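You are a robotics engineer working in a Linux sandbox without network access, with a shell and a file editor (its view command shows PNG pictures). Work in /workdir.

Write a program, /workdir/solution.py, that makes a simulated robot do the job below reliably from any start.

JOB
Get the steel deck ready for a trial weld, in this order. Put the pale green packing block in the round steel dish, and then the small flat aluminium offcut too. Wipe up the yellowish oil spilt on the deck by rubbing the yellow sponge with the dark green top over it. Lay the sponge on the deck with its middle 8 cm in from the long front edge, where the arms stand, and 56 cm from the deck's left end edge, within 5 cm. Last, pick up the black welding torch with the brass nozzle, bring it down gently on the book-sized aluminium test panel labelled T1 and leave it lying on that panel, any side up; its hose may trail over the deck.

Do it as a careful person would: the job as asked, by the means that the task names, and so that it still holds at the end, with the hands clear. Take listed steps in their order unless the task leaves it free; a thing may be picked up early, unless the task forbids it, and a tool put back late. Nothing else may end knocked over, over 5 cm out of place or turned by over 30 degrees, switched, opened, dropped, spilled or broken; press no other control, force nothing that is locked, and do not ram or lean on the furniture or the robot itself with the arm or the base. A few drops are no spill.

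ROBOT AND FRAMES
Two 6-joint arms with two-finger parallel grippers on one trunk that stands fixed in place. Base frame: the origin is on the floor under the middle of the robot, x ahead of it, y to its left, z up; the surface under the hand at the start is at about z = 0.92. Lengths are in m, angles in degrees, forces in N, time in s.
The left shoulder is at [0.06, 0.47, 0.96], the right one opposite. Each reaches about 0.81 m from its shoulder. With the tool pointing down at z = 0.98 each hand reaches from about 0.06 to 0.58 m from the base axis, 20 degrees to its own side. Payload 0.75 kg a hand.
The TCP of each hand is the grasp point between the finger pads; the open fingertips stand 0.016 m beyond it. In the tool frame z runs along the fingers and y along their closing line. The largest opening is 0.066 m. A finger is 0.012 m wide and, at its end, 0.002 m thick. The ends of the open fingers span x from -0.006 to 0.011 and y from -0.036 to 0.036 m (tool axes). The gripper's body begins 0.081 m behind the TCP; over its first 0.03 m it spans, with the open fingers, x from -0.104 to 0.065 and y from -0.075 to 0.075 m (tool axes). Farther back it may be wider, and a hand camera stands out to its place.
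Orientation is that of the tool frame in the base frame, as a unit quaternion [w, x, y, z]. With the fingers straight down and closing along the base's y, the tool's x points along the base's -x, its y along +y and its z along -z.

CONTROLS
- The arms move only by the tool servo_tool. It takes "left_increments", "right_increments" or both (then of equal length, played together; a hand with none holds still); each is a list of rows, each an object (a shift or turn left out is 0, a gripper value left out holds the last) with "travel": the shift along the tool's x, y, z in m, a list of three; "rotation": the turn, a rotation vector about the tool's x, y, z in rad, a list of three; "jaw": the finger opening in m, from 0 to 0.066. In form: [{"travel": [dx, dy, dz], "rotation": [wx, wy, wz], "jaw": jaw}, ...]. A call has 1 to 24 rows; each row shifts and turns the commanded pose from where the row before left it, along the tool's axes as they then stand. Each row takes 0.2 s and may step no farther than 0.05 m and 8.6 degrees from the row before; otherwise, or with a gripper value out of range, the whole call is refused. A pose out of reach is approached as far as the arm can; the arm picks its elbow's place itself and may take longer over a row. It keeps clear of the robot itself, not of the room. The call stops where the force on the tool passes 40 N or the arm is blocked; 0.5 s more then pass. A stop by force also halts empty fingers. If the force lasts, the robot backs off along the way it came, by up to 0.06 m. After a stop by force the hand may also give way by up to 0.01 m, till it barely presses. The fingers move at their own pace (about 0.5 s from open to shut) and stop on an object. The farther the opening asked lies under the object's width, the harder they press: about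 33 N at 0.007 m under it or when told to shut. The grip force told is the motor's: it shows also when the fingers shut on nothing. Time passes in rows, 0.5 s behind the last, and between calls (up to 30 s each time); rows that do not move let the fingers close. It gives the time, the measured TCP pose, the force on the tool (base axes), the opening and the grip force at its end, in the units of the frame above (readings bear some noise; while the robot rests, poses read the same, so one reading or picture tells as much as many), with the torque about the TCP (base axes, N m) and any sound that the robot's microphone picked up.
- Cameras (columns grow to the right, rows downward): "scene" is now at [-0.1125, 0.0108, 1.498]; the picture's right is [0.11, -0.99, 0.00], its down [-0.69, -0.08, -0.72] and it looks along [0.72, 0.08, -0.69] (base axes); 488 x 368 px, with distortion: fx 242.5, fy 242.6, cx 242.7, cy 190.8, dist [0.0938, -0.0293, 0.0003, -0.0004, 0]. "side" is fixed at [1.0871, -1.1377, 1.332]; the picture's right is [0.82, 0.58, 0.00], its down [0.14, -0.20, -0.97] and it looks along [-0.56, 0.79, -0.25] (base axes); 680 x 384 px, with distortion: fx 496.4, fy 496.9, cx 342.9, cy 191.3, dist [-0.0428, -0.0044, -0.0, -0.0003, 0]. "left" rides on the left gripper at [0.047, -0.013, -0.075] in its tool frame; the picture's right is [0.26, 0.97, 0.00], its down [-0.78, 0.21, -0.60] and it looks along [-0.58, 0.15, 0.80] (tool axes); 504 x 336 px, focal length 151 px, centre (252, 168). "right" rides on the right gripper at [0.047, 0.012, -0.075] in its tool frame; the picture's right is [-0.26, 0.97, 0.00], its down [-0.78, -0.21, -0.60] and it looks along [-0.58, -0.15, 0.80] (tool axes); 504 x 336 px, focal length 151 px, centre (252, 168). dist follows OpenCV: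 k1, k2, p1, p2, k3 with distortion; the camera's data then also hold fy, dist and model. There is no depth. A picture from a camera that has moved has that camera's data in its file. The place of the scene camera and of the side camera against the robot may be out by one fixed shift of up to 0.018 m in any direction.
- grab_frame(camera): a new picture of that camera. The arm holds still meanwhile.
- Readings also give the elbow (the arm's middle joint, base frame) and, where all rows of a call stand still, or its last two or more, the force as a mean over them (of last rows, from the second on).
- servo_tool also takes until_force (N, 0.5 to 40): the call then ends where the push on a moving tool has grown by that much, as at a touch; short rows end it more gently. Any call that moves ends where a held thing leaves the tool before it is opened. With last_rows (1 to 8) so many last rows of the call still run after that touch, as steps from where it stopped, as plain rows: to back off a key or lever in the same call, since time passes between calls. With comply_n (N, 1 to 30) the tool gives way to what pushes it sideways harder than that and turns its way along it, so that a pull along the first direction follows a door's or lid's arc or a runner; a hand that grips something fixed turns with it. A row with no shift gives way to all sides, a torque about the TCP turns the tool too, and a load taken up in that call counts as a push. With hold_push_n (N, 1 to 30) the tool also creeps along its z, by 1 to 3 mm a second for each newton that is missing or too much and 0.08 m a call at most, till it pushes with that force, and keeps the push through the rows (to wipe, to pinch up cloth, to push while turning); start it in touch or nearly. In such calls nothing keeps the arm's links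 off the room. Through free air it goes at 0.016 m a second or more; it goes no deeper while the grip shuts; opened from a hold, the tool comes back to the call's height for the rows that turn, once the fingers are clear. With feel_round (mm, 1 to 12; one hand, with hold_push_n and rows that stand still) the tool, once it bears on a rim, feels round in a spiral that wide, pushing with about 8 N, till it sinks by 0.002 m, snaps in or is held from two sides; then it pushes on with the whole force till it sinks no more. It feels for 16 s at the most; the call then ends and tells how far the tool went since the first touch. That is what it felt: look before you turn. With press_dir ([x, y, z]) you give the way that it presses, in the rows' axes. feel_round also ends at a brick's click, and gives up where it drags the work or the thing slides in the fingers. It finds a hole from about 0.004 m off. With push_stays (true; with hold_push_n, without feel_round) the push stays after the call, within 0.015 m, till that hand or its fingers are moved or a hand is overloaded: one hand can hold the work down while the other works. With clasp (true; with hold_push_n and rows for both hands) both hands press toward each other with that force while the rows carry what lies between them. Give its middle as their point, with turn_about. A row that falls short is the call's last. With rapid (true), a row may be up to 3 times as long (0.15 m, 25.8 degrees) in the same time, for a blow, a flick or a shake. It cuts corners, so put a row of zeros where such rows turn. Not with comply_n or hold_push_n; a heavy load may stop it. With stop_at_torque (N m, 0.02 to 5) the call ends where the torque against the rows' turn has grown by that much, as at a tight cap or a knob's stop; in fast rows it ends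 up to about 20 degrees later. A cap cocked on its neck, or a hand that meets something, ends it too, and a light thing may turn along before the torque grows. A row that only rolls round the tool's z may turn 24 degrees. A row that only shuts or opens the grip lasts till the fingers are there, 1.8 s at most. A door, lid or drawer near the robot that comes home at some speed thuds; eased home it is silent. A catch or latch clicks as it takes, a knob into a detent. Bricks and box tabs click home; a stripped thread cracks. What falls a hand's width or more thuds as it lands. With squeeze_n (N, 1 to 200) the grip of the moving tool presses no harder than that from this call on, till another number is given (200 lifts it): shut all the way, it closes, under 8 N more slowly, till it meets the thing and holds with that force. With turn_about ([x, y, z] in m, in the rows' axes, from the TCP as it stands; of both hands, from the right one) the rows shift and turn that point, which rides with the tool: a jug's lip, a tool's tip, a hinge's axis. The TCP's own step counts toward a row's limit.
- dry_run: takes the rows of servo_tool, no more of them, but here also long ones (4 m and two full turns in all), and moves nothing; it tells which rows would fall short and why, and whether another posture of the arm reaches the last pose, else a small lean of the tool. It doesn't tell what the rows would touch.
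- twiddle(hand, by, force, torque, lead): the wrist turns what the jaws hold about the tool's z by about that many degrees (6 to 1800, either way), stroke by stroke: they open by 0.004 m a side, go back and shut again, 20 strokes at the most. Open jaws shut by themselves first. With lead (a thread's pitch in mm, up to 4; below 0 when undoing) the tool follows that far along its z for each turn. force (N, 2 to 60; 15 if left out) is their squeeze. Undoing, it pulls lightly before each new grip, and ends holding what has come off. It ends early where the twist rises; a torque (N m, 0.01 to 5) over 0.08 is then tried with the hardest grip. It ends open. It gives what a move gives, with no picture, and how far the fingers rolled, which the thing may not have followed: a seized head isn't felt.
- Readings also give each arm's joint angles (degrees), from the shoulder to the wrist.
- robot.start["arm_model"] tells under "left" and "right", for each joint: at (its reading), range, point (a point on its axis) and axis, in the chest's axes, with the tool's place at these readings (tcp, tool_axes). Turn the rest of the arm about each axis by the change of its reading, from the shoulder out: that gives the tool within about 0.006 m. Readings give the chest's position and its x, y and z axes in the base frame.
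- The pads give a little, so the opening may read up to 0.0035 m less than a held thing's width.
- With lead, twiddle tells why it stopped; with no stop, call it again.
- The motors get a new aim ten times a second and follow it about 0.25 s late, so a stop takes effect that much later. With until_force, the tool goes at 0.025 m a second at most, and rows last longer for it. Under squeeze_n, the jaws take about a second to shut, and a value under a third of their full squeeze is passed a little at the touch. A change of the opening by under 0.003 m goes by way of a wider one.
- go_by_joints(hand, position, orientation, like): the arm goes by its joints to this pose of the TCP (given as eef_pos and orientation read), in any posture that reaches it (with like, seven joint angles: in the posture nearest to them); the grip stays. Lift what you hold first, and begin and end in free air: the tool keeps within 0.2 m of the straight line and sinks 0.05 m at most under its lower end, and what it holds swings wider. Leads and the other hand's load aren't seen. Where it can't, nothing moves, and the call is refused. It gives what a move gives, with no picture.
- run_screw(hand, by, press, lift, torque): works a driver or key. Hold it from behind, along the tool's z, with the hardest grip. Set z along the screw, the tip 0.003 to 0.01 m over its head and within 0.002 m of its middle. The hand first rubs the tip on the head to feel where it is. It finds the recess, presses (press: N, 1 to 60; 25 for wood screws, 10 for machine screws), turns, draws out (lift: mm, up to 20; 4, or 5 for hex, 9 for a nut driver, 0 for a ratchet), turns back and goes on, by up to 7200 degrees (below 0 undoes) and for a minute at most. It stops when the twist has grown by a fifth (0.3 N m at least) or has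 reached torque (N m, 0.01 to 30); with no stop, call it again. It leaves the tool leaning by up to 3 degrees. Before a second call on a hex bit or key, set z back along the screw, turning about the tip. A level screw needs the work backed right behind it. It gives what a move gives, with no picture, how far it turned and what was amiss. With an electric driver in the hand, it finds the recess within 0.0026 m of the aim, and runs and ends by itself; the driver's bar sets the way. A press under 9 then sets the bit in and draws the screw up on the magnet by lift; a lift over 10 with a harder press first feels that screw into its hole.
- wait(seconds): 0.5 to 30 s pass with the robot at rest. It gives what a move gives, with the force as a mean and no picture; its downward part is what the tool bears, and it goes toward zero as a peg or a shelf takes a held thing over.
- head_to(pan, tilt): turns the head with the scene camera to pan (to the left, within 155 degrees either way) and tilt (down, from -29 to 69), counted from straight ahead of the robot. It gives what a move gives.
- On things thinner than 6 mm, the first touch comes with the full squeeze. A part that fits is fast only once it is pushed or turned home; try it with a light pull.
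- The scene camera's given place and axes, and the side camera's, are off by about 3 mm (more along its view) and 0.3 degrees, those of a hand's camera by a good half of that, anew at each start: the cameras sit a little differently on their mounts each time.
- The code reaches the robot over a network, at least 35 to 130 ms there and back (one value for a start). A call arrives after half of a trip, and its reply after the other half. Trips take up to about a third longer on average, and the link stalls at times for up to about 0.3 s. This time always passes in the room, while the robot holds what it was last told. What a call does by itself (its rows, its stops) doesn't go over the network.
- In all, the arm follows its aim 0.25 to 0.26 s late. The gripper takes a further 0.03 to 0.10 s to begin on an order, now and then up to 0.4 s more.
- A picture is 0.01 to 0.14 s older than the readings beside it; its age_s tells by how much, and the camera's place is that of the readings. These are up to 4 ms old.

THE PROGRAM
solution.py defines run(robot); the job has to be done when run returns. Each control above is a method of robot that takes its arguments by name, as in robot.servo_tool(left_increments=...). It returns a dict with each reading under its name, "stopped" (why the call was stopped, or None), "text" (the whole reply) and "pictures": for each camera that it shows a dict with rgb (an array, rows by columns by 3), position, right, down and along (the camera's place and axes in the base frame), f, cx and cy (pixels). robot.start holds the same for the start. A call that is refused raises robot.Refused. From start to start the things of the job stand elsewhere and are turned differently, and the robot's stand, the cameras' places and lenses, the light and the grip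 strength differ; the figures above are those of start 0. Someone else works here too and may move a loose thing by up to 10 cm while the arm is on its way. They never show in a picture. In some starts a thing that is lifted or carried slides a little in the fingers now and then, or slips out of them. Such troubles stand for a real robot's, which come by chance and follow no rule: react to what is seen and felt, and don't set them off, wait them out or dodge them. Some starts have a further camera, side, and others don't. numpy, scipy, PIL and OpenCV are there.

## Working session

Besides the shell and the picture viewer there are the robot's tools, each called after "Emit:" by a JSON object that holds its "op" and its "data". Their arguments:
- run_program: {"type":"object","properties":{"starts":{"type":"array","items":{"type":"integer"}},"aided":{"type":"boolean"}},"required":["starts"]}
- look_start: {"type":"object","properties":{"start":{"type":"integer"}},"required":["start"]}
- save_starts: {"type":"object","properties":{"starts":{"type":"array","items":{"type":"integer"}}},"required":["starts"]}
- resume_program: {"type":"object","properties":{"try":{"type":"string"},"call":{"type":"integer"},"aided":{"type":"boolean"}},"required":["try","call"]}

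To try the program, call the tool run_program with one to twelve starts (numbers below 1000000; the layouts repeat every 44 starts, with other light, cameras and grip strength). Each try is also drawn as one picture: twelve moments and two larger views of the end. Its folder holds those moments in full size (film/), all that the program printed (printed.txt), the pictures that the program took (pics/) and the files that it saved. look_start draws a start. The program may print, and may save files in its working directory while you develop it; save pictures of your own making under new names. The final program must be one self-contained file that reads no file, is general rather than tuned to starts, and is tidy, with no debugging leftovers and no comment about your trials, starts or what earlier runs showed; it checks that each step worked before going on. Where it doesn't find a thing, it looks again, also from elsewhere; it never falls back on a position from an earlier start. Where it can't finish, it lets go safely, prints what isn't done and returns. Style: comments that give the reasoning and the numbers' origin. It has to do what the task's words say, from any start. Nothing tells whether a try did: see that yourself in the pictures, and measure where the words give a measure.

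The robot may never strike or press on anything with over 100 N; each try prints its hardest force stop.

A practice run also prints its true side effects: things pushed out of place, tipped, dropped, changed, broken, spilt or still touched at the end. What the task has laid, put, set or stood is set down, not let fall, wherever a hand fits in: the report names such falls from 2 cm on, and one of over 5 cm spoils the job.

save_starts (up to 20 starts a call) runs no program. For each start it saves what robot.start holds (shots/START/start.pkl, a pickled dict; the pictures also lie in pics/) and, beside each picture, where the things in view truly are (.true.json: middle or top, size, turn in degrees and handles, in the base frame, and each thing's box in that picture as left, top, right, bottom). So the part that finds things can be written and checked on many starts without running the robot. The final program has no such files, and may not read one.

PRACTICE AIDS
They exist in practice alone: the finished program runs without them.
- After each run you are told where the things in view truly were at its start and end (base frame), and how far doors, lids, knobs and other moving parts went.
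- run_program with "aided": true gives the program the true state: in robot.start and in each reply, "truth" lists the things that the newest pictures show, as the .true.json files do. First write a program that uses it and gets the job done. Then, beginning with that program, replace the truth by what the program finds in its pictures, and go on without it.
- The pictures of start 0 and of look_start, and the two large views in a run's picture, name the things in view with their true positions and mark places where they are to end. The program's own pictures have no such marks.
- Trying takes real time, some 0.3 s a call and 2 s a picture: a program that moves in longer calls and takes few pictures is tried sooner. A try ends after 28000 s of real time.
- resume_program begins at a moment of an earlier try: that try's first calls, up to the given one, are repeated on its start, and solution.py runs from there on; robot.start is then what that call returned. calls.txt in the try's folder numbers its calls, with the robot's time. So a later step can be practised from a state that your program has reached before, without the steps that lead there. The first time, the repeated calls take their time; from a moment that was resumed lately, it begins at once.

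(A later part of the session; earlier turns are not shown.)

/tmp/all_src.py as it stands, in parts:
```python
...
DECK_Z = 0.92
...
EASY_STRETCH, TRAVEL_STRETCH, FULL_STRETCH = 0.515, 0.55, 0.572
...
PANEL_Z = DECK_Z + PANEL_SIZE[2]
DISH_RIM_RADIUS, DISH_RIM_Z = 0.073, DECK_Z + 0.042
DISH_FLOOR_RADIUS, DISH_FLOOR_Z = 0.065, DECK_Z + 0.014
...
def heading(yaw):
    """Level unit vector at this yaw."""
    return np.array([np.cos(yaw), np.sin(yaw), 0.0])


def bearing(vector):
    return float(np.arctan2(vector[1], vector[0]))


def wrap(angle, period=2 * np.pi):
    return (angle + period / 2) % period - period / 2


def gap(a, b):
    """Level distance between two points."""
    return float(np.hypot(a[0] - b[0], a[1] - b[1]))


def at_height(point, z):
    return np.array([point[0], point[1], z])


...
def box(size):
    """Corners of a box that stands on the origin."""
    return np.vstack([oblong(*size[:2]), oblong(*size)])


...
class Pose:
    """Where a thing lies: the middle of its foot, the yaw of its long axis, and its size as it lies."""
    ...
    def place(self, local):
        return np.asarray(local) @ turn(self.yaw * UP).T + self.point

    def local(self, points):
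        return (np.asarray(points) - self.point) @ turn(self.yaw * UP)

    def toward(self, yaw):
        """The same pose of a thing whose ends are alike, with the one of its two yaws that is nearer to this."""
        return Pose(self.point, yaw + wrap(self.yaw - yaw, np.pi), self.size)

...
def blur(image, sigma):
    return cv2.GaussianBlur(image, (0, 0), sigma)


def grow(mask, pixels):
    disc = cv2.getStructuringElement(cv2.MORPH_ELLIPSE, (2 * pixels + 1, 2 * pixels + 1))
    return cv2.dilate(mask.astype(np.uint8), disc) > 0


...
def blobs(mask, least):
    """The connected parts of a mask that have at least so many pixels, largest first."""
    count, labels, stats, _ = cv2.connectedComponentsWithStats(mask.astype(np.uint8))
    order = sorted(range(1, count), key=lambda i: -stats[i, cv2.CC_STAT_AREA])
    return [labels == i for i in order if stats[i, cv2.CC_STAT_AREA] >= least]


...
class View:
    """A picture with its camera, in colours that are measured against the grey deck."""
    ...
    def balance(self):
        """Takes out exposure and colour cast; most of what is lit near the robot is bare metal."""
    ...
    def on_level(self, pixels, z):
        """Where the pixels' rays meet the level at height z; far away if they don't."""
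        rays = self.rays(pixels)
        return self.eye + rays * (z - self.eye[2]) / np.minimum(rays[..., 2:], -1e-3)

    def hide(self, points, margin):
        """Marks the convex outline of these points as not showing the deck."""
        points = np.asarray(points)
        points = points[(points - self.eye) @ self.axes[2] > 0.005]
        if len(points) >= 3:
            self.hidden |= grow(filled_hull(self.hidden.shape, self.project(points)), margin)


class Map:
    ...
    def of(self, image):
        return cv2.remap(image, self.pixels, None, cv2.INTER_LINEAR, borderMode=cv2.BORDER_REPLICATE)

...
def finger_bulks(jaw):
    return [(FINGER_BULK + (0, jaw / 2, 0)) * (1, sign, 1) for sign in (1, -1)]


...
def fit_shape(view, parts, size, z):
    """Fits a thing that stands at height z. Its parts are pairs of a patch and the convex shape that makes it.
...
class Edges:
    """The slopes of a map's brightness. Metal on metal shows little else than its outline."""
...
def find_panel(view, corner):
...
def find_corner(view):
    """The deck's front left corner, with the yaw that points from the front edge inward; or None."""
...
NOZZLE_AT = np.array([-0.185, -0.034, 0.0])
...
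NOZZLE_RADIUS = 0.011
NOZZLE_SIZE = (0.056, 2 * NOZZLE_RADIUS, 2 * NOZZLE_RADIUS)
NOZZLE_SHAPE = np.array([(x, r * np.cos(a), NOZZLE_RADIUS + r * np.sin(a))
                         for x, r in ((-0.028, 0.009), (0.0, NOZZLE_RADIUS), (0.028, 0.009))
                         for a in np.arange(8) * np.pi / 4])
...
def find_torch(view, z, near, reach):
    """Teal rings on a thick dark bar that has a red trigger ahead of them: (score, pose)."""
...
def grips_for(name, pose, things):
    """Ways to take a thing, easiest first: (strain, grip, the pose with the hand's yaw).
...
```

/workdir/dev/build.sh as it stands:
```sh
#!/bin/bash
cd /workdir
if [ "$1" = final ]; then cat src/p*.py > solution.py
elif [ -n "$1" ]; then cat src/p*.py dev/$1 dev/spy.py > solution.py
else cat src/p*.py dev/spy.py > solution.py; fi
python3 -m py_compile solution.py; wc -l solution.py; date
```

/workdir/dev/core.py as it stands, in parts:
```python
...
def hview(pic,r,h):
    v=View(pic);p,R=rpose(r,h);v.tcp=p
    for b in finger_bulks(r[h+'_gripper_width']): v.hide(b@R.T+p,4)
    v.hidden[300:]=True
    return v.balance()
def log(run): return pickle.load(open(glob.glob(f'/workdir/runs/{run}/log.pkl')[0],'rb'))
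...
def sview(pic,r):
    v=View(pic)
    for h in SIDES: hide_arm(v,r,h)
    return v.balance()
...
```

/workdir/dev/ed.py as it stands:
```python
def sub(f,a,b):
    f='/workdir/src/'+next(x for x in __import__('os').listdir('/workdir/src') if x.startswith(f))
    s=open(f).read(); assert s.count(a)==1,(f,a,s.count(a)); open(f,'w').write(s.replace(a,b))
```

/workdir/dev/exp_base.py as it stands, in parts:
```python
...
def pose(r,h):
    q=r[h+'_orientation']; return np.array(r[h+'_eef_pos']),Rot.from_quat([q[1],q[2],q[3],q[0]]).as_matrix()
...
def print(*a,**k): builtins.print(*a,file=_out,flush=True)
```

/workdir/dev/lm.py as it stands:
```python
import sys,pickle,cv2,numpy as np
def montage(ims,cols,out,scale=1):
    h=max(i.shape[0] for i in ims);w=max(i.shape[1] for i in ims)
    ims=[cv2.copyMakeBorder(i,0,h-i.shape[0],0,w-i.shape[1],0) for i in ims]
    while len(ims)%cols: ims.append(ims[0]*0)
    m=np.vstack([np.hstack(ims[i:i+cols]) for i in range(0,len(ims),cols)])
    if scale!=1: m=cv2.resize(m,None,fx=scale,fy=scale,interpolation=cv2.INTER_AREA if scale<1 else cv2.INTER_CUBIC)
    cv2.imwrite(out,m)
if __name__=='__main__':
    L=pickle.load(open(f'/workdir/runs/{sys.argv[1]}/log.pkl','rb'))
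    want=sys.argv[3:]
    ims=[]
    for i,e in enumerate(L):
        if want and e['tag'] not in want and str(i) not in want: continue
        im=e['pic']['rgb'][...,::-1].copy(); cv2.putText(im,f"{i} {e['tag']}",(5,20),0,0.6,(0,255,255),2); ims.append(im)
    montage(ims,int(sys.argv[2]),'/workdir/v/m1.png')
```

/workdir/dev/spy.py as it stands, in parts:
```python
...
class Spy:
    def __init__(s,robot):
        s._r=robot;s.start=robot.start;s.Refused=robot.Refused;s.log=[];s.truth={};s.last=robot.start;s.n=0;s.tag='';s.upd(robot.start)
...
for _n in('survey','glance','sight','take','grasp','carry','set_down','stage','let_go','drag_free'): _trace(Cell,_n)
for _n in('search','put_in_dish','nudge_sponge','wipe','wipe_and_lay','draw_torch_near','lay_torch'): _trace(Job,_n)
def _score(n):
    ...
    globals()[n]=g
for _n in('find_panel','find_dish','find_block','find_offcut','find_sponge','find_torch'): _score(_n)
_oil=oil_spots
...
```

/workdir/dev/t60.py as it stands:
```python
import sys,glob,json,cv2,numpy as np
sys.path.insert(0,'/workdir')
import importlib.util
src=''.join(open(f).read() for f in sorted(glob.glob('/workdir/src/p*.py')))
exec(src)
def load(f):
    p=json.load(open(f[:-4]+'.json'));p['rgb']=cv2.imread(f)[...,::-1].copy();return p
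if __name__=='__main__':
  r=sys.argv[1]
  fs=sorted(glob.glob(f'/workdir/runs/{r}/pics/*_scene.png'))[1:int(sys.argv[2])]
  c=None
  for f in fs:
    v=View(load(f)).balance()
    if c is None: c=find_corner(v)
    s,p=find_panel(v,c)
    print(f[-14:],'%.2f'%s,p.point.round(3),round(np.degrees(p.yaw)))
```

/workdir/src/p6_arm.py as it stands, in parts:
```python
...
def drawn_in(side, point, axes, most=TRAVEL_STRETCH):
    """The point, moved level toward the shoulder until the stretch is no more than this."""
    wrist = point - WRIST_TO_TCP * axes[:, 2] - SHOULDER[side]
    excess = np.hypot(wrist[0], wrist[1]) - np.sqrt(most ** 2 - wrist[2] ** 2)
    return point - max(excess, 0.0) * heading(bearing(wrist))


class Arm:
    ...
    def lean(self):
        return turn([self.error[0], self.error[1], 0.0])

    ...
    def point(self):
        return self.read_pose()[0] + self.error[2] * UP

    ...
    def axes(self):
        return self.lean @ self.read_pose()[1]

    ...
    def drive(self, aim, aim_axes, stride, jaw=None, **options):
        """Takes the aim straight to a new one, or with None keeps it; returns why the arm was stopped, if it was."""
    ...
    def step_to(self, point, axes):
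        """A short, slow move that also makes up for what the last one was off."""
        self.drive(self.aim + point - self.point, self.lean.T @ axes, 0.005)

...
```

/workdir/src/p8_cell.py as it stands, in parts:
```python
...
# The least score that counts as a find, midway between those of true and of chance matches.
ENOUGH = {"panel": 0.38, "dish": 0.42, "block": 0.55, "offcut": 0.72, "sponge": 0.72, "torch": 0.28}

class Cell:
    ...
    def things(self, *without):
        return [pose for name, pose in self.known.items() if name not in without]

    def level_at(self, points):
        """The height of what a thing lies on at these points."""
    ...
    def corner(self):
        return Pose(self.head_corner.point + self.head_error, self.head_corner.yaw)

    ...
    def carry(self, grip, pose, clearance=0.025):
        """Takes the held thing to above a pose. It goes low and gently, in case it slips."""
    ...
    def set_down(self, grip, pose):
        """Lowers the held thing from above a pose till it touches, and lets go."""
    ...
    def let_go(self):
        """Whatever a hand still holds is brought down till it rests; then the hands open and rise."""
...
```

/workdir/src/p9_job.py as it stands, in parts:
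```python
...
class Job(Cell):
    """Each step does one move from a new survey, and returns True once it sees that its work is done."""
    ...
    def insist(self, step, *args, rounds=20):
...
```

```bash
cd /workdir/dev && cat > t66.py <<'E'
from t60 import *
import pickle
def hand(f):
    p=load(f);v=View(p)
    # tool pose from the right camera's mount
    M=np.array([[-0.26,0.97,0],[-0.78,-0.21,-0.6],[-0.58,-0.15,0.8]]);u,_,w=np.linalg.svd(M);M=u@w
    R=v.axes.T@M;tcp=v.eye-R@[0.047,0.012,-0.075];v.tcp=tcp
    for b in finger_bulks(0.066): v.hide(b@R.T+tcp,4)
    v.hidden[300:]=True
    return v.balance()
def nz(view,torch,z):
    brass = (view.green < -0.04) & (view.yellow > 0.05) & ~view.hidden
    reach = 1 if view.tcp is None else 4
    for patch in blobs(~grow(~grow(brass, reach), reach), 12 if view.tcp is None else 150):
        along, across, _ = torch.local(view.on_level(np.argwhere(patch).mean(0)[::-1], z + NOZZLE_RADIUS))
        if abs(along - NOZZLE_AT[0]) < 0.05 and abs(across) < 0.08:
            s,p,e=fit_shape(view, [(patch, NOZZLE_SHAPE)], NOZZLE_SIZE, z)
            return '%.2f %s dz%.0f'%(s,p.point[:2].round(3),e[2]*1000) if p else None
for f in sorted(glob.glob('/workdir/runs/029_start1002/pics/*.png')):
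    n=int(f.split('/')[-1][:3])
    if not 260<=n<=535: continue
    if 'scene' in f:
        v=View(load(f)).balance()
        R=[find_torch(v,z,(0.5,0),0.75) for z in (DECK_Z,PANEL_Z)];T=R[0][1]
        print(n,'head',['%.2f %s %.0f'%(s,p.point[:2].round(3),np.degrees(p.yaw)) for s,p in R],[nz(v,T,z) for z in (DECK_Z,PANEL_Z)])
    else:
        v=hand(f)
        R=[find_torch(v,z,T.point,0.13) for z in (DECK_Z,PANEL_Z)]
        print(n,'  hand',[p and '%.2f %s %.0f'%(s,p.point[:2].round(3),np.degrees(p.yaw)) for s,p in R],[nz(v,T,z) for z in (DECK_Z,PANEL_Z)])
E
python3 t66.py; grep -h "find_torch" ../runs/028_start1{33,54,58,60,61,64}/out.txt | head -40
```

```text
260 head ['0.44 [ 0.719 -0.319] 312', '0.43 [ 0.684 -0.306] 312'] ['0.90 [ 0.563 -0.205] dz0', '0.84 [ 0.537 -0.197] dz0']
262 head ['0.44 [ 0.718 -0.318] 312', '0.42 [ 0.683 -0.305] 312'] ['0.88 [ 0.561 -0.205] dz0', '0.85 [ 0.535 -0.197] dz0']
265   hand ['0.17 [ 0.75  -0.368] 30', '0.16 [ 0.683 -0.335] 27'] ['0.90 [ 0.541 -0.198] dz-5', '0.78 [ 0.543 -0.197] dz15']
267   hand ['0.13 [ 0.818 -0.373] 84', '0.14 [ 0.726 -0.331] 78'] ['0.89 [ 0.54  -0.199] dz-5', '0.76 [ 0.54 -0.2 ] dz16']
303 head ['0.35 [ 0.515 -0.311] 318', '0.39 [ 0.488 -0.298] 318'] ['0.83 [ 0.332 -0.207] dz0', '0.89 [ 0.315 -0.199] dz0']
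306   hand ['0.17 [ 0.555 -0.367] 42', '0.17 [ 0.489 -0.299] 324'] ['0.63 [ 0.303 -0.198] dz-19', '0.81 [ 0.3   -0.198] dz1']
308   hand ['0.17 [ 0.603 -0.367] 138', '0.16 [ 0.531 -0.328] 138'] ['0.50 [ 0.302 -0.198] dz-20', '0.75 [ 0.302 -0.198] dz1']
333 head ['0.40 [ 0.513 -0.311] 318', '0.43 [ 0.487 -0.297] 318'] ['0.82 [ 0.333 -0.209] dz0', '0.89 [ 0.316 -0.201] dz0']
336   hand ['0.49 [ 0.504 -0.3  ] 315', '0.15 [ 0.484 -0.321] 336'] ['0.54 [ 0.303 -0.2  ] dz-23', '0.86 [ 0.302 -0.201] dz-2']
338   hand ['0.25 [ 0.54  -0.319] 321', '0.15 [ 0.504 -0.312] 327'] ['0.51 [ 0.303 -0.196] dz-21', '0.82 [ 0.304 -0.197] dz0']
367 head ['0.35 [ 0.515 -0.311] 318', '0.38 [ 0.489 -0.298] 318'] ['0.83 [ 0.333 -0.211] dz0', '0.90 [ 0.316 -0.203] dz0']
370   hand ['0.14 [ 0.56  -0.346] 339', '0.15 [ 0.496 -0.307] 327'] ['0.48 [ 0.299 -0.201] dz-23', '0.82 [ 0.299 -0.2  ] dz-2']
372   hand ['0.54 [ 0.537 -0.301] 318', '0.15 [ 0.502 -0.308] 327'] ['0.52 [ 0.302 -0.198] dz-20', '0.82 [ 0.303 -0.199] dz1']
395 head ['0.37 [ 0.514 -0.31 ] 318', '0.41 [ 0.486 -0.298] 318'] ['0.82 [ 0.334 -0.209] dz0', '0.90 [ 0.316 -0.201] dz0']
398   hand ['0.16 [ 0.584 -0.363] 75', '0.16 [ 0.487 -0.299] 321'] ['0.54 [ 0.301 -0.201] dz-22', '0.80 [ 0.298 -0.2  ] dz-2']
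400   hand ['0.16 [ 0.604 -0.36 ] 135', '0.15 [ 0.532 -0.327] 135'] ['0.39 [ 0.301 -0.2  ] dz-22', '0.70 [ 0.301 -0.2  ] dz-1']
423 head ['0.36 [ 0.514 -0.312] 321', '0.40 [ 0.488 -0.298] 321'] ['0.81 [ 0.332 -0.216] dz0', '0.87 [ 0.314 -0.207] dz0']
426   hand ['0.77 [ 0.479 -0.297] 318', '0.67 [ 0.477 -0.292] 315'] [None, None]
431   hand ['0.71 [ 0.482 -0.301] 318', '0.79 [ 0.475 -0.291] 318'] [None, None]
454 head ['0.39 [ 0.511 -0.312] 321', '0.43 [ 0.486 -0.299] 321'] ['0.83 [ 0.33  -0.216] dz0', '0.89 [ 0.312 -0.208] dz0']
457   hand ['0.62 [ 0.485 -0.303] 312', '0.77 [ 0.474 -0.293] 315'] [None, None]
459   hand ['0.42 [ 0.484 -0.311] 312', '0.72 [ 0.474 -0.293] 315'] [None, None]
492 head ['0.27 [ 0.514 -0.314] 321', '0.32 [ 0.488 -0.3  ] 321'] ['0.86 [ 0.326 -0.211] dz0', '0.93 [ 0.309 -0.203] dz0']
494 head ['0.25 [ 0.514 -0.314] 318', '0.31 [0.47 0.75] 225'] ['0.83 [ 0.326 -0.212] dz0', '0.89 [ 0.309 -0.202] dz0']
496 head ['0.38 [ 0.513 -0.31 ] 321', '0.42 [ 0.486 -0.3  ] 321'] ['0.86 [ 0.327 -0.21 ] dz0', '0.91 [ 0.31  -0.203] dz0']
500   hand ['0.77 [ 0.476 -0.298] 318', '0.68 [ 0.474 -0.292] 315'] [None, None]
504   hand ['0.72 [ 0.479 -0.3  ] 315', '0.79 [ 0.473 -0.291] 315'] [None, None]
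530 head ['0.39 [ 0.512 -0.313] 321', '0.44 [ 0.486 -0.299] 321'] ['0.81 [ 0.33  -0.214] dz0', '0.88 [ 0.313 -0.205] dz0']
533   hand ['0.80 [ 0.48  -0.302] 318', '0.75 [ 0.473 -0.291] 315'] [None, None]
535   hand ['0.39 [ 0.488 -0.31 ] 309', '0.66 [ 0.474 -0.293] 312'] [None, None]
      find_torch 0.80 P(0.532,-0.293,0.920,-51 w36)
      find_torch 0.70 P(0.524,-0.279,0.942,-51 w36)
      find_torch 0.76 P(0.533,-0.295,0.920,-48 w36)
      find_torch 0.64 P(0.524,-0.277,0.942,-51 w36)
      find_torch 0.83 P(0.568,-0.417,0.920,-42 w36)
      find_torch 0.74 P(0.560,-0.402,0.942,-45 w36)
      find_torch 0.78 P(0.570,-0.417,0.920,-42 w36)
      find_torch 0.67 P(0.559,-0.401,0.942,-45 w36)
      find_torch 0.70 P(0.542,-0.302,0.920,-42 w36)
      find_torch 0.57 P(0.535,-0.292,0.942,-39 w36)
      find_torch 0.69 P(0.543,-0.304,0.920,-42 w36)
      find_torch 0.59 P(0.531,-0.287,0.942,-42 w36)
      find_torch 0.79 P(0.565,-0.326,0.920,-36 w36)
      find_torch 0.70 P(0.552,-0.318,0.942,-36 w36)
      find_torch 0.74 P(0.563,-0.331,0.920,-36 w36)
      find_torch 0.66 P(0.550,-0.316,0.942,-36 w36)
      find_torch 0.82 P(0.565,-0.409,0.920,-42 w36)
      find_torch 0.71 P(0.557,-0.396,0.942,-45 w36)
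      find_torch 0.77 P(0.567,-0.410,0.920,-42 w36)
      find_torch 0.63 P(0.556,-0.394,0.942,-45 w36)
      find_torch 0.77 P(0.570,-0.415,0.920,-39 w36)
      find_torch 0.61 P(0.563,-0.404,0.942,-45 w36)
      find_torch 0.77 P(0.573,-0.419,0.920,-39 w36)
      find_torch 0.67 P(0.561,-0.402,0.942,-42 w36)
```

```bash
cd /workdir && PYTHONPATH=/workdir/dev python3 - <<'E'
from ed import sub
# ---- nozzle level
sub('p5','''def find_nozzle(view, torch, z):
    """The brass piece about 0.19 m ahead of the handle's middle, with its yaw toward the handle; or None."""''',
'''def find_nozzle(view, z, torch):
    """The brass piece about 0.19 m ahead of the handle's middle, with its yaw toward the handle: (score, pose)."""''')
sub('p5','''            if score > 0.35:
                return Pose(pose.point, torch.yaw + wrap(pose.yaw - torch.yaw, np.pi), NOZZLE_SIZE)
    return None''','''            if score > 0.35:
                return score, pose.toward(torch.yaw)
    return 0.0, None''')
E
cd dev && cat > t67.py <<'E'
from core import *
for f in sorted(glob.glob('/workdir/runs/02[28]_*/log.pkl')):
    L=pickle.load(open(f,'rb'));T=None;out=[]
    for i,e in enumerate(L):
        if e['cam']=='scene' and e['tag'].startswith('survey:panel') and i>len(L)-9 or i==1:
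            v=sview(e['pic'],e['r']);R=[find_torch(v,z,(0.5,0),0.75) for z in (DECK_Z,PANEL_Z)]
            T=max(R,key=lambda r:r[0])[1]
        elif e['cam']!='scene' and 'nozzle' in e['tag'] and T is not None: v=hview(e['pic'],e['r'],e['cam'])
        else: continue
        t=[x for x in e['seen'] or [] if x['name']=='gas nozzle']
        if not t: continue
        S=[find_nozzle(v,z,T)[0] for z in (DECK_Z,PANEL_Z)]
        out.append('%s z%.0f %+.2f'%(e['cam'][0],(t[0]['centre'][2]-0.931)*1000,S[1]-S[0]))
    print(f.split('/')[-2],' | '.join(out))
E
time python3 t67.py
```

```text
022_start133 s z-1 -0.03 | s z-1 -0.06 | s z-1 -0.04 | s z-1 -0.05 | s z-1 -0.07
022_start137 s z-1 -0.04 | s z-1 -0.04 | r z-1 -0.31 | r z-1 -0.32 | s z25 -0.04 | s z13 +0.06
022_start138 s z-1 +0.00 | s z-1 +0.00 | r z-1 -0.24 | r z-1 -0.26 | s z25 -0.03 | s z22 +0.04
022_start139 s z-1 -0.06 | s z-1 -0.06 | r z-1 -0.22 | r z-1 -0.24 | s z25 -0.04 | s z14 +0.06
022_start143 s z-1 -0.04 | s z-1 +0.03 | r z-1 -0.29 | r z-1 -0.31 | s z27 -0.04 | s z18 +0.04
022_start145 r z-1 -0.22 | r z-1 -0.87 | s z24 -0.05 | s z14 +0.06
022_start146 s z-1 +0.01 | s z-1 +0.05 | r z-1 -0.20 | r z-1 -0.24 | s z28 -0.04 | s z23 -0.00
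022_start147 s z-1 +0.03 | s z-1 +0.02 | r z-1 -0.19 | r z-1 -0.21 | s z28 -0.02 | s z22 -0.03
022_start152 s z-1 -0.01 | s z-1 -0.01 | r z-1 -0.13 | r z-1 -0.16 | s z26 -0.01 | s z23 +0.06
022_start153 s z-1 +0.00 | r z-1 -0.19 | r z-1 -0.22 | s z-1 +0.04 | r z-1 -0.18 | r z-1 -0.22 | s z25 -0.04 | s z23 +0.03
022_start154 s z-1 -0.01
022_start156 s z-1 -0.05 | s z-1 -0.05 | r z-1 -0.11 | r z-1 -0.17 | s z31 -0.04 | s z21 +0.04
028_start133 s z-1 -0.03 | s z-1 -0.03 | r z-1 -0.14 | r z-1 -0.16 | s z30 +0.77 | s z21 +0.03
028_start139 s z-1 -0.06 | s z-1 -0.06 | r z-1 -0.23 | r z-1 -0.25 | s z25 -0.04 | s z13 +0.06
028_start143 s z-1 -0.04 | s z-1 -0.07 | r z-1 -0.27 | r z-1 -0.26 | s z27 -0.02 | s z18 +0.06
028_start154 s z-1 +0.00 | s z-1 -0.03 | r z-1 -0.14 | r z-1 -0.17 | s z25 +0.76 | s z23 +0.01
028_start158 s z-1 +0.01 | s z-1 +0.02 | r z-1 -0.31 | r z-1 -0.31 | s z29 -0.02 | s z23 +0.07
028_start160 s z-1 +0.01 | s z-1 -0.03 | r z-1 -0.11 | r z-1 -0.13 | s z25 -0.05 | s z23 +0.08
028_start161 s z-1 -0.03 | s z-1 +0.01 | r z-1 -0.23 | r z-1 -0.24 | s z28 +0.82 | s z18 +0.06
028_start164 s z-1 +0.01 | s z-1 +0.01 | r z-1 -0.19 | r z-1 -0.23 | s z28 -0.04 | s z23 +0.03
028_start165 s z-1 +0.02 | r z-1 -0.10 | r z-1 -0.14 | s z-1 -0.01 | r z-1 -0.14 | r z-1 -0.17 | s z27 -0.08 | s z21 +0.00
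028_start166 s z-1 +0.01 | s z-1 +0.00 | r z-1 -0.20 | r z-1 -0.19 | s z26 -0.01 | s z23 +0.08
real	1m4.128s
user	1m0.294s
sys	0m1.770s
```

```bash
cd /workdir && PYTHONPATH=/workdir/dev python3 - <<'E'
from ed import sub
sub('p5','def find_nozzle(view, z, torch):','def find_nozzle(view, z, near, reach, torch):')
sub('p5','''        along, across, _ = torch.local(view.on_level(np.argwhere(patch).mean(0)[::-1], z + NOZZLE_RADIUS))
        if abs(along - NOZZLE_AT[0]) < 0.05 and abs(across) < 0.08:''','''        middle = view.on_level(np.argwhere(patch).mean(0)[::-1], z + NOZZLE_RADIUS)
        along, across, _ = torch.local(middle)
        if abs(along - NOZZLE_AT[0]) < 0.05 and abs(across) < 0.08 and gap(middle, near) < reach:''')
sub('p5','''    reach = 1 if view.tcp is None else 4        # closes the highlight that runs along the nozzle
    for patch in blobs(~grow(~grow(brass, reach), reach), 12''','''    bridge = 1 if view.tcp is None else 4       # closes the highlight that runs along the nozzle
    for patch in blobs(~grow(~grow(brass, bridge), bridge), 12''')
sub('p5','''            if score > 0.35:
''','''            if pose is not None:
''')
sub('p8','"sponge": 0.72, "torch": 0.28}','"sponge": 0.72, "torch": 0.28, "nozzle": 0.35}')
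sub('p8','''        if name == "nozzle":
            torch = self.known["torch"]
            return find_nozzle(view, torch, self.level_at(torch.place(NOZZLE_AT))), None
''','')
sub('p8','''                  "sponge": find_sponge, "torch": find_torch}[name]
''','''                  "sponge": find_sponge, "torch": find_torch, "nozzle": partial(find_nozzle, torch=self.known.get("torch"))}[name]
        # A find in mid air is doubted. But the long torch may stand out from the panel's edge,
        # and from as near as a hand looks, the size of its parts tells their height.
        doubt = 0.03 if name in ("torch", "nozzle") and view.tcp is not None else 0.15
''')
sub('p8','score -= 0.15 * (z != self.level_at(pose.point))','score -= doubt * (z != self.level_at(pose.point))')

# ---- panel
sub('p3','''    def __init__(self, view, level, faint):
        self.light = level.of(view.light)
        shade = blur(np.log(np.maximum(self.light, 0.05)), 0.7)
        self.slope = [cv2.Sobel(shade, -1, 0, 1) / 8, cv2.Sobel(shade, -1, 1, 0) / 8]     # along x, along y
        self.seen, self.faint = level.seen, faint
''','''    def __init__(self, view, level, faint, least=0.0, most=1.0):
        self.light = level.of(view.light)
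        shade = blur(np.log(np.maximum(self.light, 0.05)), 0.7)
        self.slope = [cv2.Sobel(shade, -1, 0, 1) / 8, cv2.Sobel(shade, -1, 1, 0) / 8]     # along x, along y
        self.seen, self.faint, self.limits = level.seen, faint, (np.float32(least), np.float32(most))
''')
sub('p3','''        """0 to 1: how clearly an edge runs across this direction. One of slope `faint` counts half."""''',
'''        """From least to most: how clearly an edge runs across this direction. One of slope `faint` counts half."""''')
sub('p3','''        return blur(np.where(self.seen, normal / (normal + 2 * askew + self.faint), np.float32(0.15)), 0.8)''',
'''        clear = blur(np.where(self.seen, normal / (normal + 2 * askew + self.faint), np.float32(0.15)), 0.8)
        return np.clip(clear, *self.limits)''')
sub('p3','''    edges = Edges(view, level, 0.012)
    # Aluminium is brighter than the steel. What is nearly black is the torch, which may lie on it.
    bright = np.clip((edges.light - 0.5) / 0.65, 0, 1)
''','''    # Where glare burns the picture out, a side may be there and not show; the deck's front
    # edge shows without being one. Both count a little over what the grain alone comes to.
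    burnt = level.of(blur(view.rgb.min(2), 0.7)) > 248
    front = np.abs(corner.local(view.on_level(level.pixels, DECK_Z))[..., 0] - 0.008) < 0.015
    edges = Edges(view, level, 0.012, 0.35 * burnt, np.where(front, 0.35, 1.0))
    # Aluminium is brighter than the steel. What is nearly black is the torch, which may lie on it.
    bright = np.clip((edges.light - 0.5) / 0.65 + burnt, 0, 1)
''')

# ---- low over the rim
sub('p6','''    def step_to(self, point, axes):
        """A short, slow move that also makes up for what the last one was off."""
        self.drive(self.aim + point - self.point, self.lean.T @ axes, 0.005)''',
'''    def step_to(self, point, axes, stride=0.005):
        """A short, slow move that also makes up for what the last one was off."""
        self.drive(self.aim + point - self.point, self.lean.T @ axes, stride)''')
sub('p8','''        above = at_height(point, max(ground, pose.point[2]) + point[2] - pose.point[2] + 0.018)
''','''        above = at_height(point, min(max(ground - pose.point[2], 0.0) + point[2] + 0.018, arm.point[2]))
''')
sub('p9','''    def in_dish(self, name):
        return gap(self.known[name].point, self.known["dish"].point) < DISH_FLOOR_RADIUS
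''','''    def over_rim(self, grip, pose):
        """Takes the held thing to above a pose in the dish, 12 mm over the rim: should it slip, it falls only 40."""
        arm, axes = self.arms[grip.side], grip.axes(pose.yaw)
        point = grip.point(Pose(at_height(pose.point, DISH_RIM_Z + 0.012), pose.yaw), arm.jaw)
        way, back = gap(arm.point, point), heading(bearing(arm.point - point))
        if way > 0.1 or arm.point[2] < point[2] - 0.012:
            self.carry(grip, Pose(at_height(pose.point + min(way, 0.19) * back, DISH_RIM_Z), pose.yaw), 0.012)
        # How far the arm sags depends on the way it goes, so that is taken out on the same line, short of the rim.
        for short in (0.13, 0.0):
            if short < way:
                arm.step_to(drawn_in(arm.side, point + short * back, axes, FULL_STRETCH), axes, 0.015)

    def in_dish(self, name):
        return gap(self.known[name].point, self.known["dish"].point) < DISH_FLOOR_RADIUS
''')
sub('p9','''        stuck = len(self.failed_grips) > 2 or not grips_for(name, self.known[name], self.things(name))
        # One that has fallen in is taken again and set down, if the fingers can be got round it.
        if self.in_dish(name) and (name in self.finished or stuck and self.tries["drag " + name] > 1):
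            return True
''','''        thing = self.known[name]
        stuck = len(self.failed_grips) > 2 or not grips_for(name, thing, self.things(name))
        # One that has slipped in and leans on the wall is laid flat, if the fingers can be got round it.
        flat = max(gap(corner, self.known["dish"].point) for corner in thing.place(box(thing.size))) < DISH_RIM_RADIUS
        if self.in_dish(name) and (flat or name in self.finished or stuck and self.tries["drag " + name] > 1):
            return True
''')
sub('p9','''            self.carry(grip, Pose(pose.place((-0.07 * np.sin(grip.pitch), 0, 0)), pose.yaw, pose.size))
''','''            self.over_rim(grip, Pose(pose.place((-0.07 * np.sin(grip.pitch), 0, 0)), pose.yaw))
''')
sub('p9','''                self.set_down(grip, better)
''','''                self.over_rim(grip, better)
                self.set_down(grip, better)
''')
E
sed -i "s/for _n in('search',/for _n in('over_rim','search',/; s/'find_sponge','find_torch')/'find_sponge','find_torch','find_nozzle')/" dev/spy.py
cd dev && python3 t60.py 029_start1002 12 && cat > t68.py <<'E'
from t60 import *
import pickle
from multiprocessing import Pool
D=pickle.load(open('/tmp/panels.pkl','rb'))
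def ev(d):
    name,p,c,t,ty=d
    s,P=find_panel(View(p).balance(),Pose(*c))
    return name,round(s,2),round(gap(P.point,t)*1000),round(np.degrees(wrap(P.yaw-np.radians(ty),np.pi)))
if __name__=='__main__':
    cv2.setNumThreads(1)
    with Pool(2) as P: R=P.map(ev,D[1::3])
    print(sorted(R,key=lambda r:r[1])[:6]);print(sorted(R,key=lambda r:-r[2])[:6]);print(np.percentile([r[2] for r in R],[50,90]),np.abs([r[3] for r in R]).max())
E
time python3 t68.py
```

```text
/007_scene.png 0.56 [ 0.325 -0.322  0.92 ] -3
/009_scene.png 0.56 [ 0.328 -0.322  0.92 ] -3
/051_scene.png 0.56 [ 0.328 -0.316  0.92 ] -3
/095_scene.png 0.56 [ 0.328 -0.316  0.92 ] -3
/138_scene.png 0.57 [ 0.328 -0.316  0.92 ] -3
/180_scene.png 0.57 [ 0.328 -0.322  0.92 ] -3
/230_scene.png 0.57 [ 0.328 -0.316  0.92 ] -3
/260_scene.png 0.57 [ 0.328 -0.322  0.92 ] -3
/262_scene.png 0.56 [ 0.328 -0.322  0.92 ] -3
/303_scene.png 0.57 [ 0.322 -0.319  0.92 ] -3
/333_scene.png 0.57 [ 0.322 -0.322  0.92 ] -3
[('131:260', 0.58, 11, -1), ('75:009', 0.59, 9, -1), ('1006:168', 0.6, 20, 0), ('91:009', 0.61, 5, 1), ('1001:009', 0.62, 7, 0), ('170:009', 0.63, 14, 0)]
[('1007:009', 0.76, 27, -1), ('83:192', 0.79, 21, -1), ('1006:168', 0.6, 20, 0), ('169:259', 0.76, 19, 2), ('90:127', 0.8, 17, -1), ('158:009', 0.72, 16, 1)]
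[11.  16.7] 3
real	0m37.168s
user	1m5.635s
sys	0m0.465s
```

```bash
cd /workdir/dev && cat > t69.py <<'E'
from t60 import *
from multiprocessing import Pool
def ev(d):
    fs=sorted(glob.glob(d+'/pics/*_scene.png'));c=None
    for k in (1,2): c=c or find_corner(View(load(fs[k])).balance())
    s,P=find_panel(View(load(fs[-1])).balance(),c)
    return d[-4:],round(s,2),P.point[:2].round(3).tolist(),round(np.degrees(P.yaw))
if __name__=='__main__':
    cv2.setNumThreads(1)
    with Pool(2) as P: print(*P.map(ev,sorted(glob.glob('/workdir/runs/02[89]_*'))),sep='\n')
E
python3 t69.py; cd /workdir; sed -i 's/ENOUGH = {"panel": 0.38/ENOUGH = {"panel": 0.48/' src/p8_cell.py; cat > dev/e16.py <<'E'
# practice only: the block and the offcut alone
def run(robot):
    job=Job(robot)
    for n in ('block','offcut'): print(job.insist(job.put_in_dish,n))
    job.let_go()
E
dev/build.sh e16.py
```

```text
('t133', 0.58, [0.344, -0.182], 78)
('t139', 0.66, [0.418, -0.325], -84)
('t143', 0.61, [0.313, -0.199], -69)
('t154', 0.56, [0.329, -0.326], -18)
('t158', 0.62, [0.343, -0.238], 78)
('t160', 0.51, [0.326, -0.212], -6)
('t161', 0.61, [0.344, -0.278], -60)
('t164', 0.61, [0.392, -0.299], 81)
('t165', 0.5, [0.29, -0.197], 81)
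('t166', 0.56, [0.327, -0.324], -3)
('1001', 0.52, [0.292, -0.193], 81)
('1002', 0.61, [0.322, -0.334], -3)
('1003', 0.55, [0.344, -0.188], -84)
('1004', 0.62, [0.32, -0.488], -87)
('1005', 0.56, [0.402, -0.241], 66)
('1006', 0.5, [0.342, -0.309], -3)
('1007', 0.68, [0.449, -0.395], -87)
('t167', 0.6, [0.362, -0.197], -84)
('t169', 0.59, [0.407, -0.239], 66)
('t170', 0.53, [0.318, -0.312], -3)
('t172', 0.57, [0.371, -0.276], 87)
('t173', 0.66, [0.359, -0.206], 60)
1886 solution.py
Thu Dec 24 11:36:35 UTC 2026
```

Emit:
{"op": "run_program", "data": {"starts": [173,165,172,1004,169], "aided": true}}

```text
start 173: the program ran to its end; ended at 227 s after 157 calls; force stops 0; side effects: sponge was laid on the spill, not wiped over it; picture: runs/032_start173/film.png
truly, at the start (base frame, m): packing block middle [0.346, -0.269, 0.95], turned 60.0 degrees; steel parts dish middle [0.301, 0.241, 0.941], turned -120.0 degrees; aluminium offcut middle [0.401, -0.174, 0.945], turned 60.0 degrees; sponge middle [0.476, 0.299, 0.936]; steel deck top [0.57, -0.15, 0.92], turned -90.0 degrees; welding torch middle [0.641, -0.292, 0.938], turned -90.0 degrees; aluminium test panel middle [0.359, -0.207, 0.931], turned 60.0 degrees; gas nozzle middle [0.541, -0.201, 0.93], turned -90.0 degrees; pliers middle [0.342, 0.449, 0.928], turned -90.0 degrees
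truly, at the end (base frame, m): packing block middle [0.317, 0.254, 0.942], turned 136.0 degrees; steel parts dish middle [0.301, 0.241, 0.941], turned -120.0 degrees; aluminium offcut middle [0.288, 0.221, 0.937], turned 135.0 degrees; sponge middle [0.476, 0.299, 0.936]; steel deck top [0.57, -0.15, 0.92], turned -90.0 degrees; welding torch middle [0.641, -0.292, 0.938], turned -90.0 degrees; aluminium test panel middle [0.36, -0.207, 0.931], turned 60.0 degrees; pliers middle [0.342, 0.449, 0.928], turned -90.0 degrees; scouring pad middle [0.66, 0.34, 0.925], turned -78.0 degrees; gas nozzle middle [0.541, -0.201, 0.93], turned -90.0 degrees
truly, parts that move: torch trigger slides from 0 (shut) to 5 (open) mm: -0 at the start, -0 to -0 on the way, -0 at the end
True
True

start 165: the program ran to its end; ended at 267 s after 190 calls; force stops 0; side effects: sponge was laid on the spill, not wiped over it; picture: runs/032_start165/film.png
truly, at the start (base frame, m): packing block middle [0.282, -0.132, 0.95], turned -99.0 degrees; steel parts dish middle [0.325, 0.216, 0.941], turned 87.0 degrees; aluminium offcut middle [0.264, -0.24, 0.945], turned -99.0 degrees; sponge middle [0.483, 0.161, 0.936]; steel deck top [0.57, -0.15, 0.92], turned -90.0 degrees; welding torch middle [0.641, -0.292, 0.938], turned -90.0 degrees; aluminium test panel middle [0.292, -0.194, 0.931], turned -99.0 degrees; gas nozzle middle [0.541, -0.201, 0.93], turned -90.0 degrees; pliers middle [0.342, 0.449, 0.928], turned -90.0 degrees
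truly, at the end (base frame, m): packing block middle [0.34, 0.225, 0.942], turned -42.0 degrees; steel parts dish middle [0.325, 0.216, 0.941], turned 87.0 degrees; aluminium offcut middle [0.31, 0.196, 0.937], turned -43.0 degrees; sponge middle [0.483, 0.161, 0.936]; steel deck top [0.57, -0.15, 0.92], turned -90.0 degrees; welding torch middle [0.641, -0.292, 0.938], turned -90.0 degrees; aluminium test panel middle [0.287, -0.194, 0.931], turned -100.0 degrees; pliers middle [0.342, 0.449, 0.928], turned -90.0 degrees; scouring pad middle [0.66, 0.34, 0.925], turned -78.0 degrees; gas nozzle middle [0.541, -0.201, 0.93], turned -90.0 degrees
truly, parts that move: torch trigger slides from 0 (shut) to 5 (open) mm: -0 at the start, -0 to -0 on the way, -0 at the end
Trying again: the right hand lost its grip
True
True

start 172: the program ran to its end; ended at 173 s after 119 calls; force stops 0; side effects: sponge was laid on the spill, not wiped over it; picture: runs/032_start172/film.png
truly, at the start (base frame, m): packing block middle [0.387, -0.332, 0.95], turned 91.0 degrees; steel parts dish middle [0.308, 0.104, 0.941], turned 9.0 degrees; aluminium offcut middle [0.385, -0.222, 0.945], turned 91.0 degrees; sponge middle [0.534, 0.1, 0.936]; steel deck top [0.57, -0.25, 0.92], turned -90.0 degrees; welding torch middle [0.641, -0.392, 0.938], turned -90.0 degrees; aluminium test panel middle [0.366, -0.272, 0.931], turned 91.0 degrees; gas nozzle middle [0.54, -0.302, 0.93], turned -90.0 degrees; pliers middle [0.342, 0.349, 0.928], turned -90.0 degrees
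truly, at the end (base frame, m): packing block middle [0.317, 0.092, 0.942], turned 60.0 degrees; steel parts dish middle [0.308, 0.103, 0.941], turned 9.0 degrees; aluminium offcut middle [0.277, 0.11, 0.937], turned 59.0 degrees; sponge middle [0.534, 0.1, 0.936]; steel deck top [0.57, -0.25, 0.92], turned -90.0 degrees; welding torch middle [0.641, -0.392, 0.938], turned -90.0 degrees; aluminium test panel middle [0.376, -0.271, 0.931], turned 89.0 degrees; pliers middle [0.342, 0.349, 0.928], turned -90.0 degrees
truly, parts that move: torch trigger slides from 0 (shut) to 5 (open) mm: -0 at the start, -0 to -0 on the way, -0 at the end
Trying again: the right hand lost its grip
True
True

start 1004: the program ran to its end; ended at 144 s after 100 calls; force stops 0; side effects: sponge was laid on the spill, not wiped over it; picture: runs/032_start1004/film.png
truly, at the start (base frame, m): packing block middle [0.296, -0.421, 0.95], turned -89.0 degrees; steel parts dish middle [0.335, 0.069, 0.941], turned 5.0 degrees; aluminium offcut middle [0.298, -0.531, 0.945], turned -89.0 degrees; sponge middle [0.473, 0.133, 0.936]; steel deck top [0.57, -0.3, 0.92], turned -90.0 degrees; welding torch middle [0.641, -0.442, 0.938], turned -90.0 degrees; aluminium test panel middle [0.317, -0.481, 0.931], turned -89.0 degrees; pliers middle [0.342, 0.299, 0.928], turned -90.0 degrees; gas nozzle middle [0.541, -0.351, 0.93], turned -90.0 degrees; torch trigger middle [0.663, -0.452, 0.939], slid to -0.0 (shut 0.0, open 0.005)
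truly, at the end (base frame, m): packing block middle [0.324, 0.068, 0.942], turned -102.0 degrees; steel parts dish middle [0.338, 0.069, 0.941], turned 2.0 degrees; aluminium offcut middle [0.368, 0.059, 0.937], turned 78.0 degrees; sponge middle [0.473, 0.133, 0.936]; steel deck top [0.57, -0.3, 0.92], turned -90.0 degrees; welding torch middle [0.641, -0.442, 0.938], turned -90.0 degrees; aluminium test panel middle [0.318, -0.481, 0.931], turned -89.0 degrees; pliers middle [0.342, 0.299, 0.928], turned -90.0 degrees; scouring pad middle [0.66, 0.19, 0.925], turned -78.0 degrees; gas nozzle middle [0.541, -0.351, 0.93], turned -90.0 degrees
truly, parts that move: torch trigger slides from 0 (shut) to 5 (open) mm: -0 at the start, -0 to -0 on the way, -0 at the end
True
True

start 169: the program ran to its end; ended at 230 s after 154 calls; force stops 0; side effects: sponge was laid on the spill, not wiped over it; picture: runs/032_start169/film.png
truly, at the start (base frame, m): packing block middle [0.383, -0.301, 0.95], turned 67.0 degrees; steel parts dish middle [0.392, 0.244, 0.941], turned -92.0 degrees; aluminium offcut middle [0.426, -0.2, 0.945], turned 67.0 degrees; sponge middle [0.549, 0.214, 0.936]; steel deck top [0.62, -0.1, 0.92], turned -90.0 degrees; welding torch middle [0.691, -0.242, 0.938], turned -90.0 degrees; aluminium test panel middle [0.388, -0.238, 0.931], turned 67.0 degrees; gas nozzle middle [0.591, -0.151, 0.93], turned -90.0 degrees
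truly, at the end (base frame, m): packing block middle [0.375, 0.233, 0.942], turned 138.0 degrees; steel parts dish middle [0.392, 0.244, 0.941], turned -92.0 degrees; aluminium offcut middle [0.411, 0.261, 0.937], turned 140.0 degrees; sponge middle [0.549, 0.214, 0.936]; steel deck top [0.62, -0.1, 0.92], turned -90.0 degrees; welding torch middle [0.691, -0.242, 0.938], turned -90.0 degrees; aluminium test panel middle [0.389, -0.238, 0.931], turned 67.0 degrees; pliers middle [0.392, 0.499, 0.928], turned -90.0 degrees; scouring pad middle [0.71, 0.39, 0.925], turned -78.0 degrees
truly, parts that move: torch trigger slides from 0 (shut) to 5 (open) mm: -0 at the start, -0 to -0 on the way, -0 at the end
True
True
```

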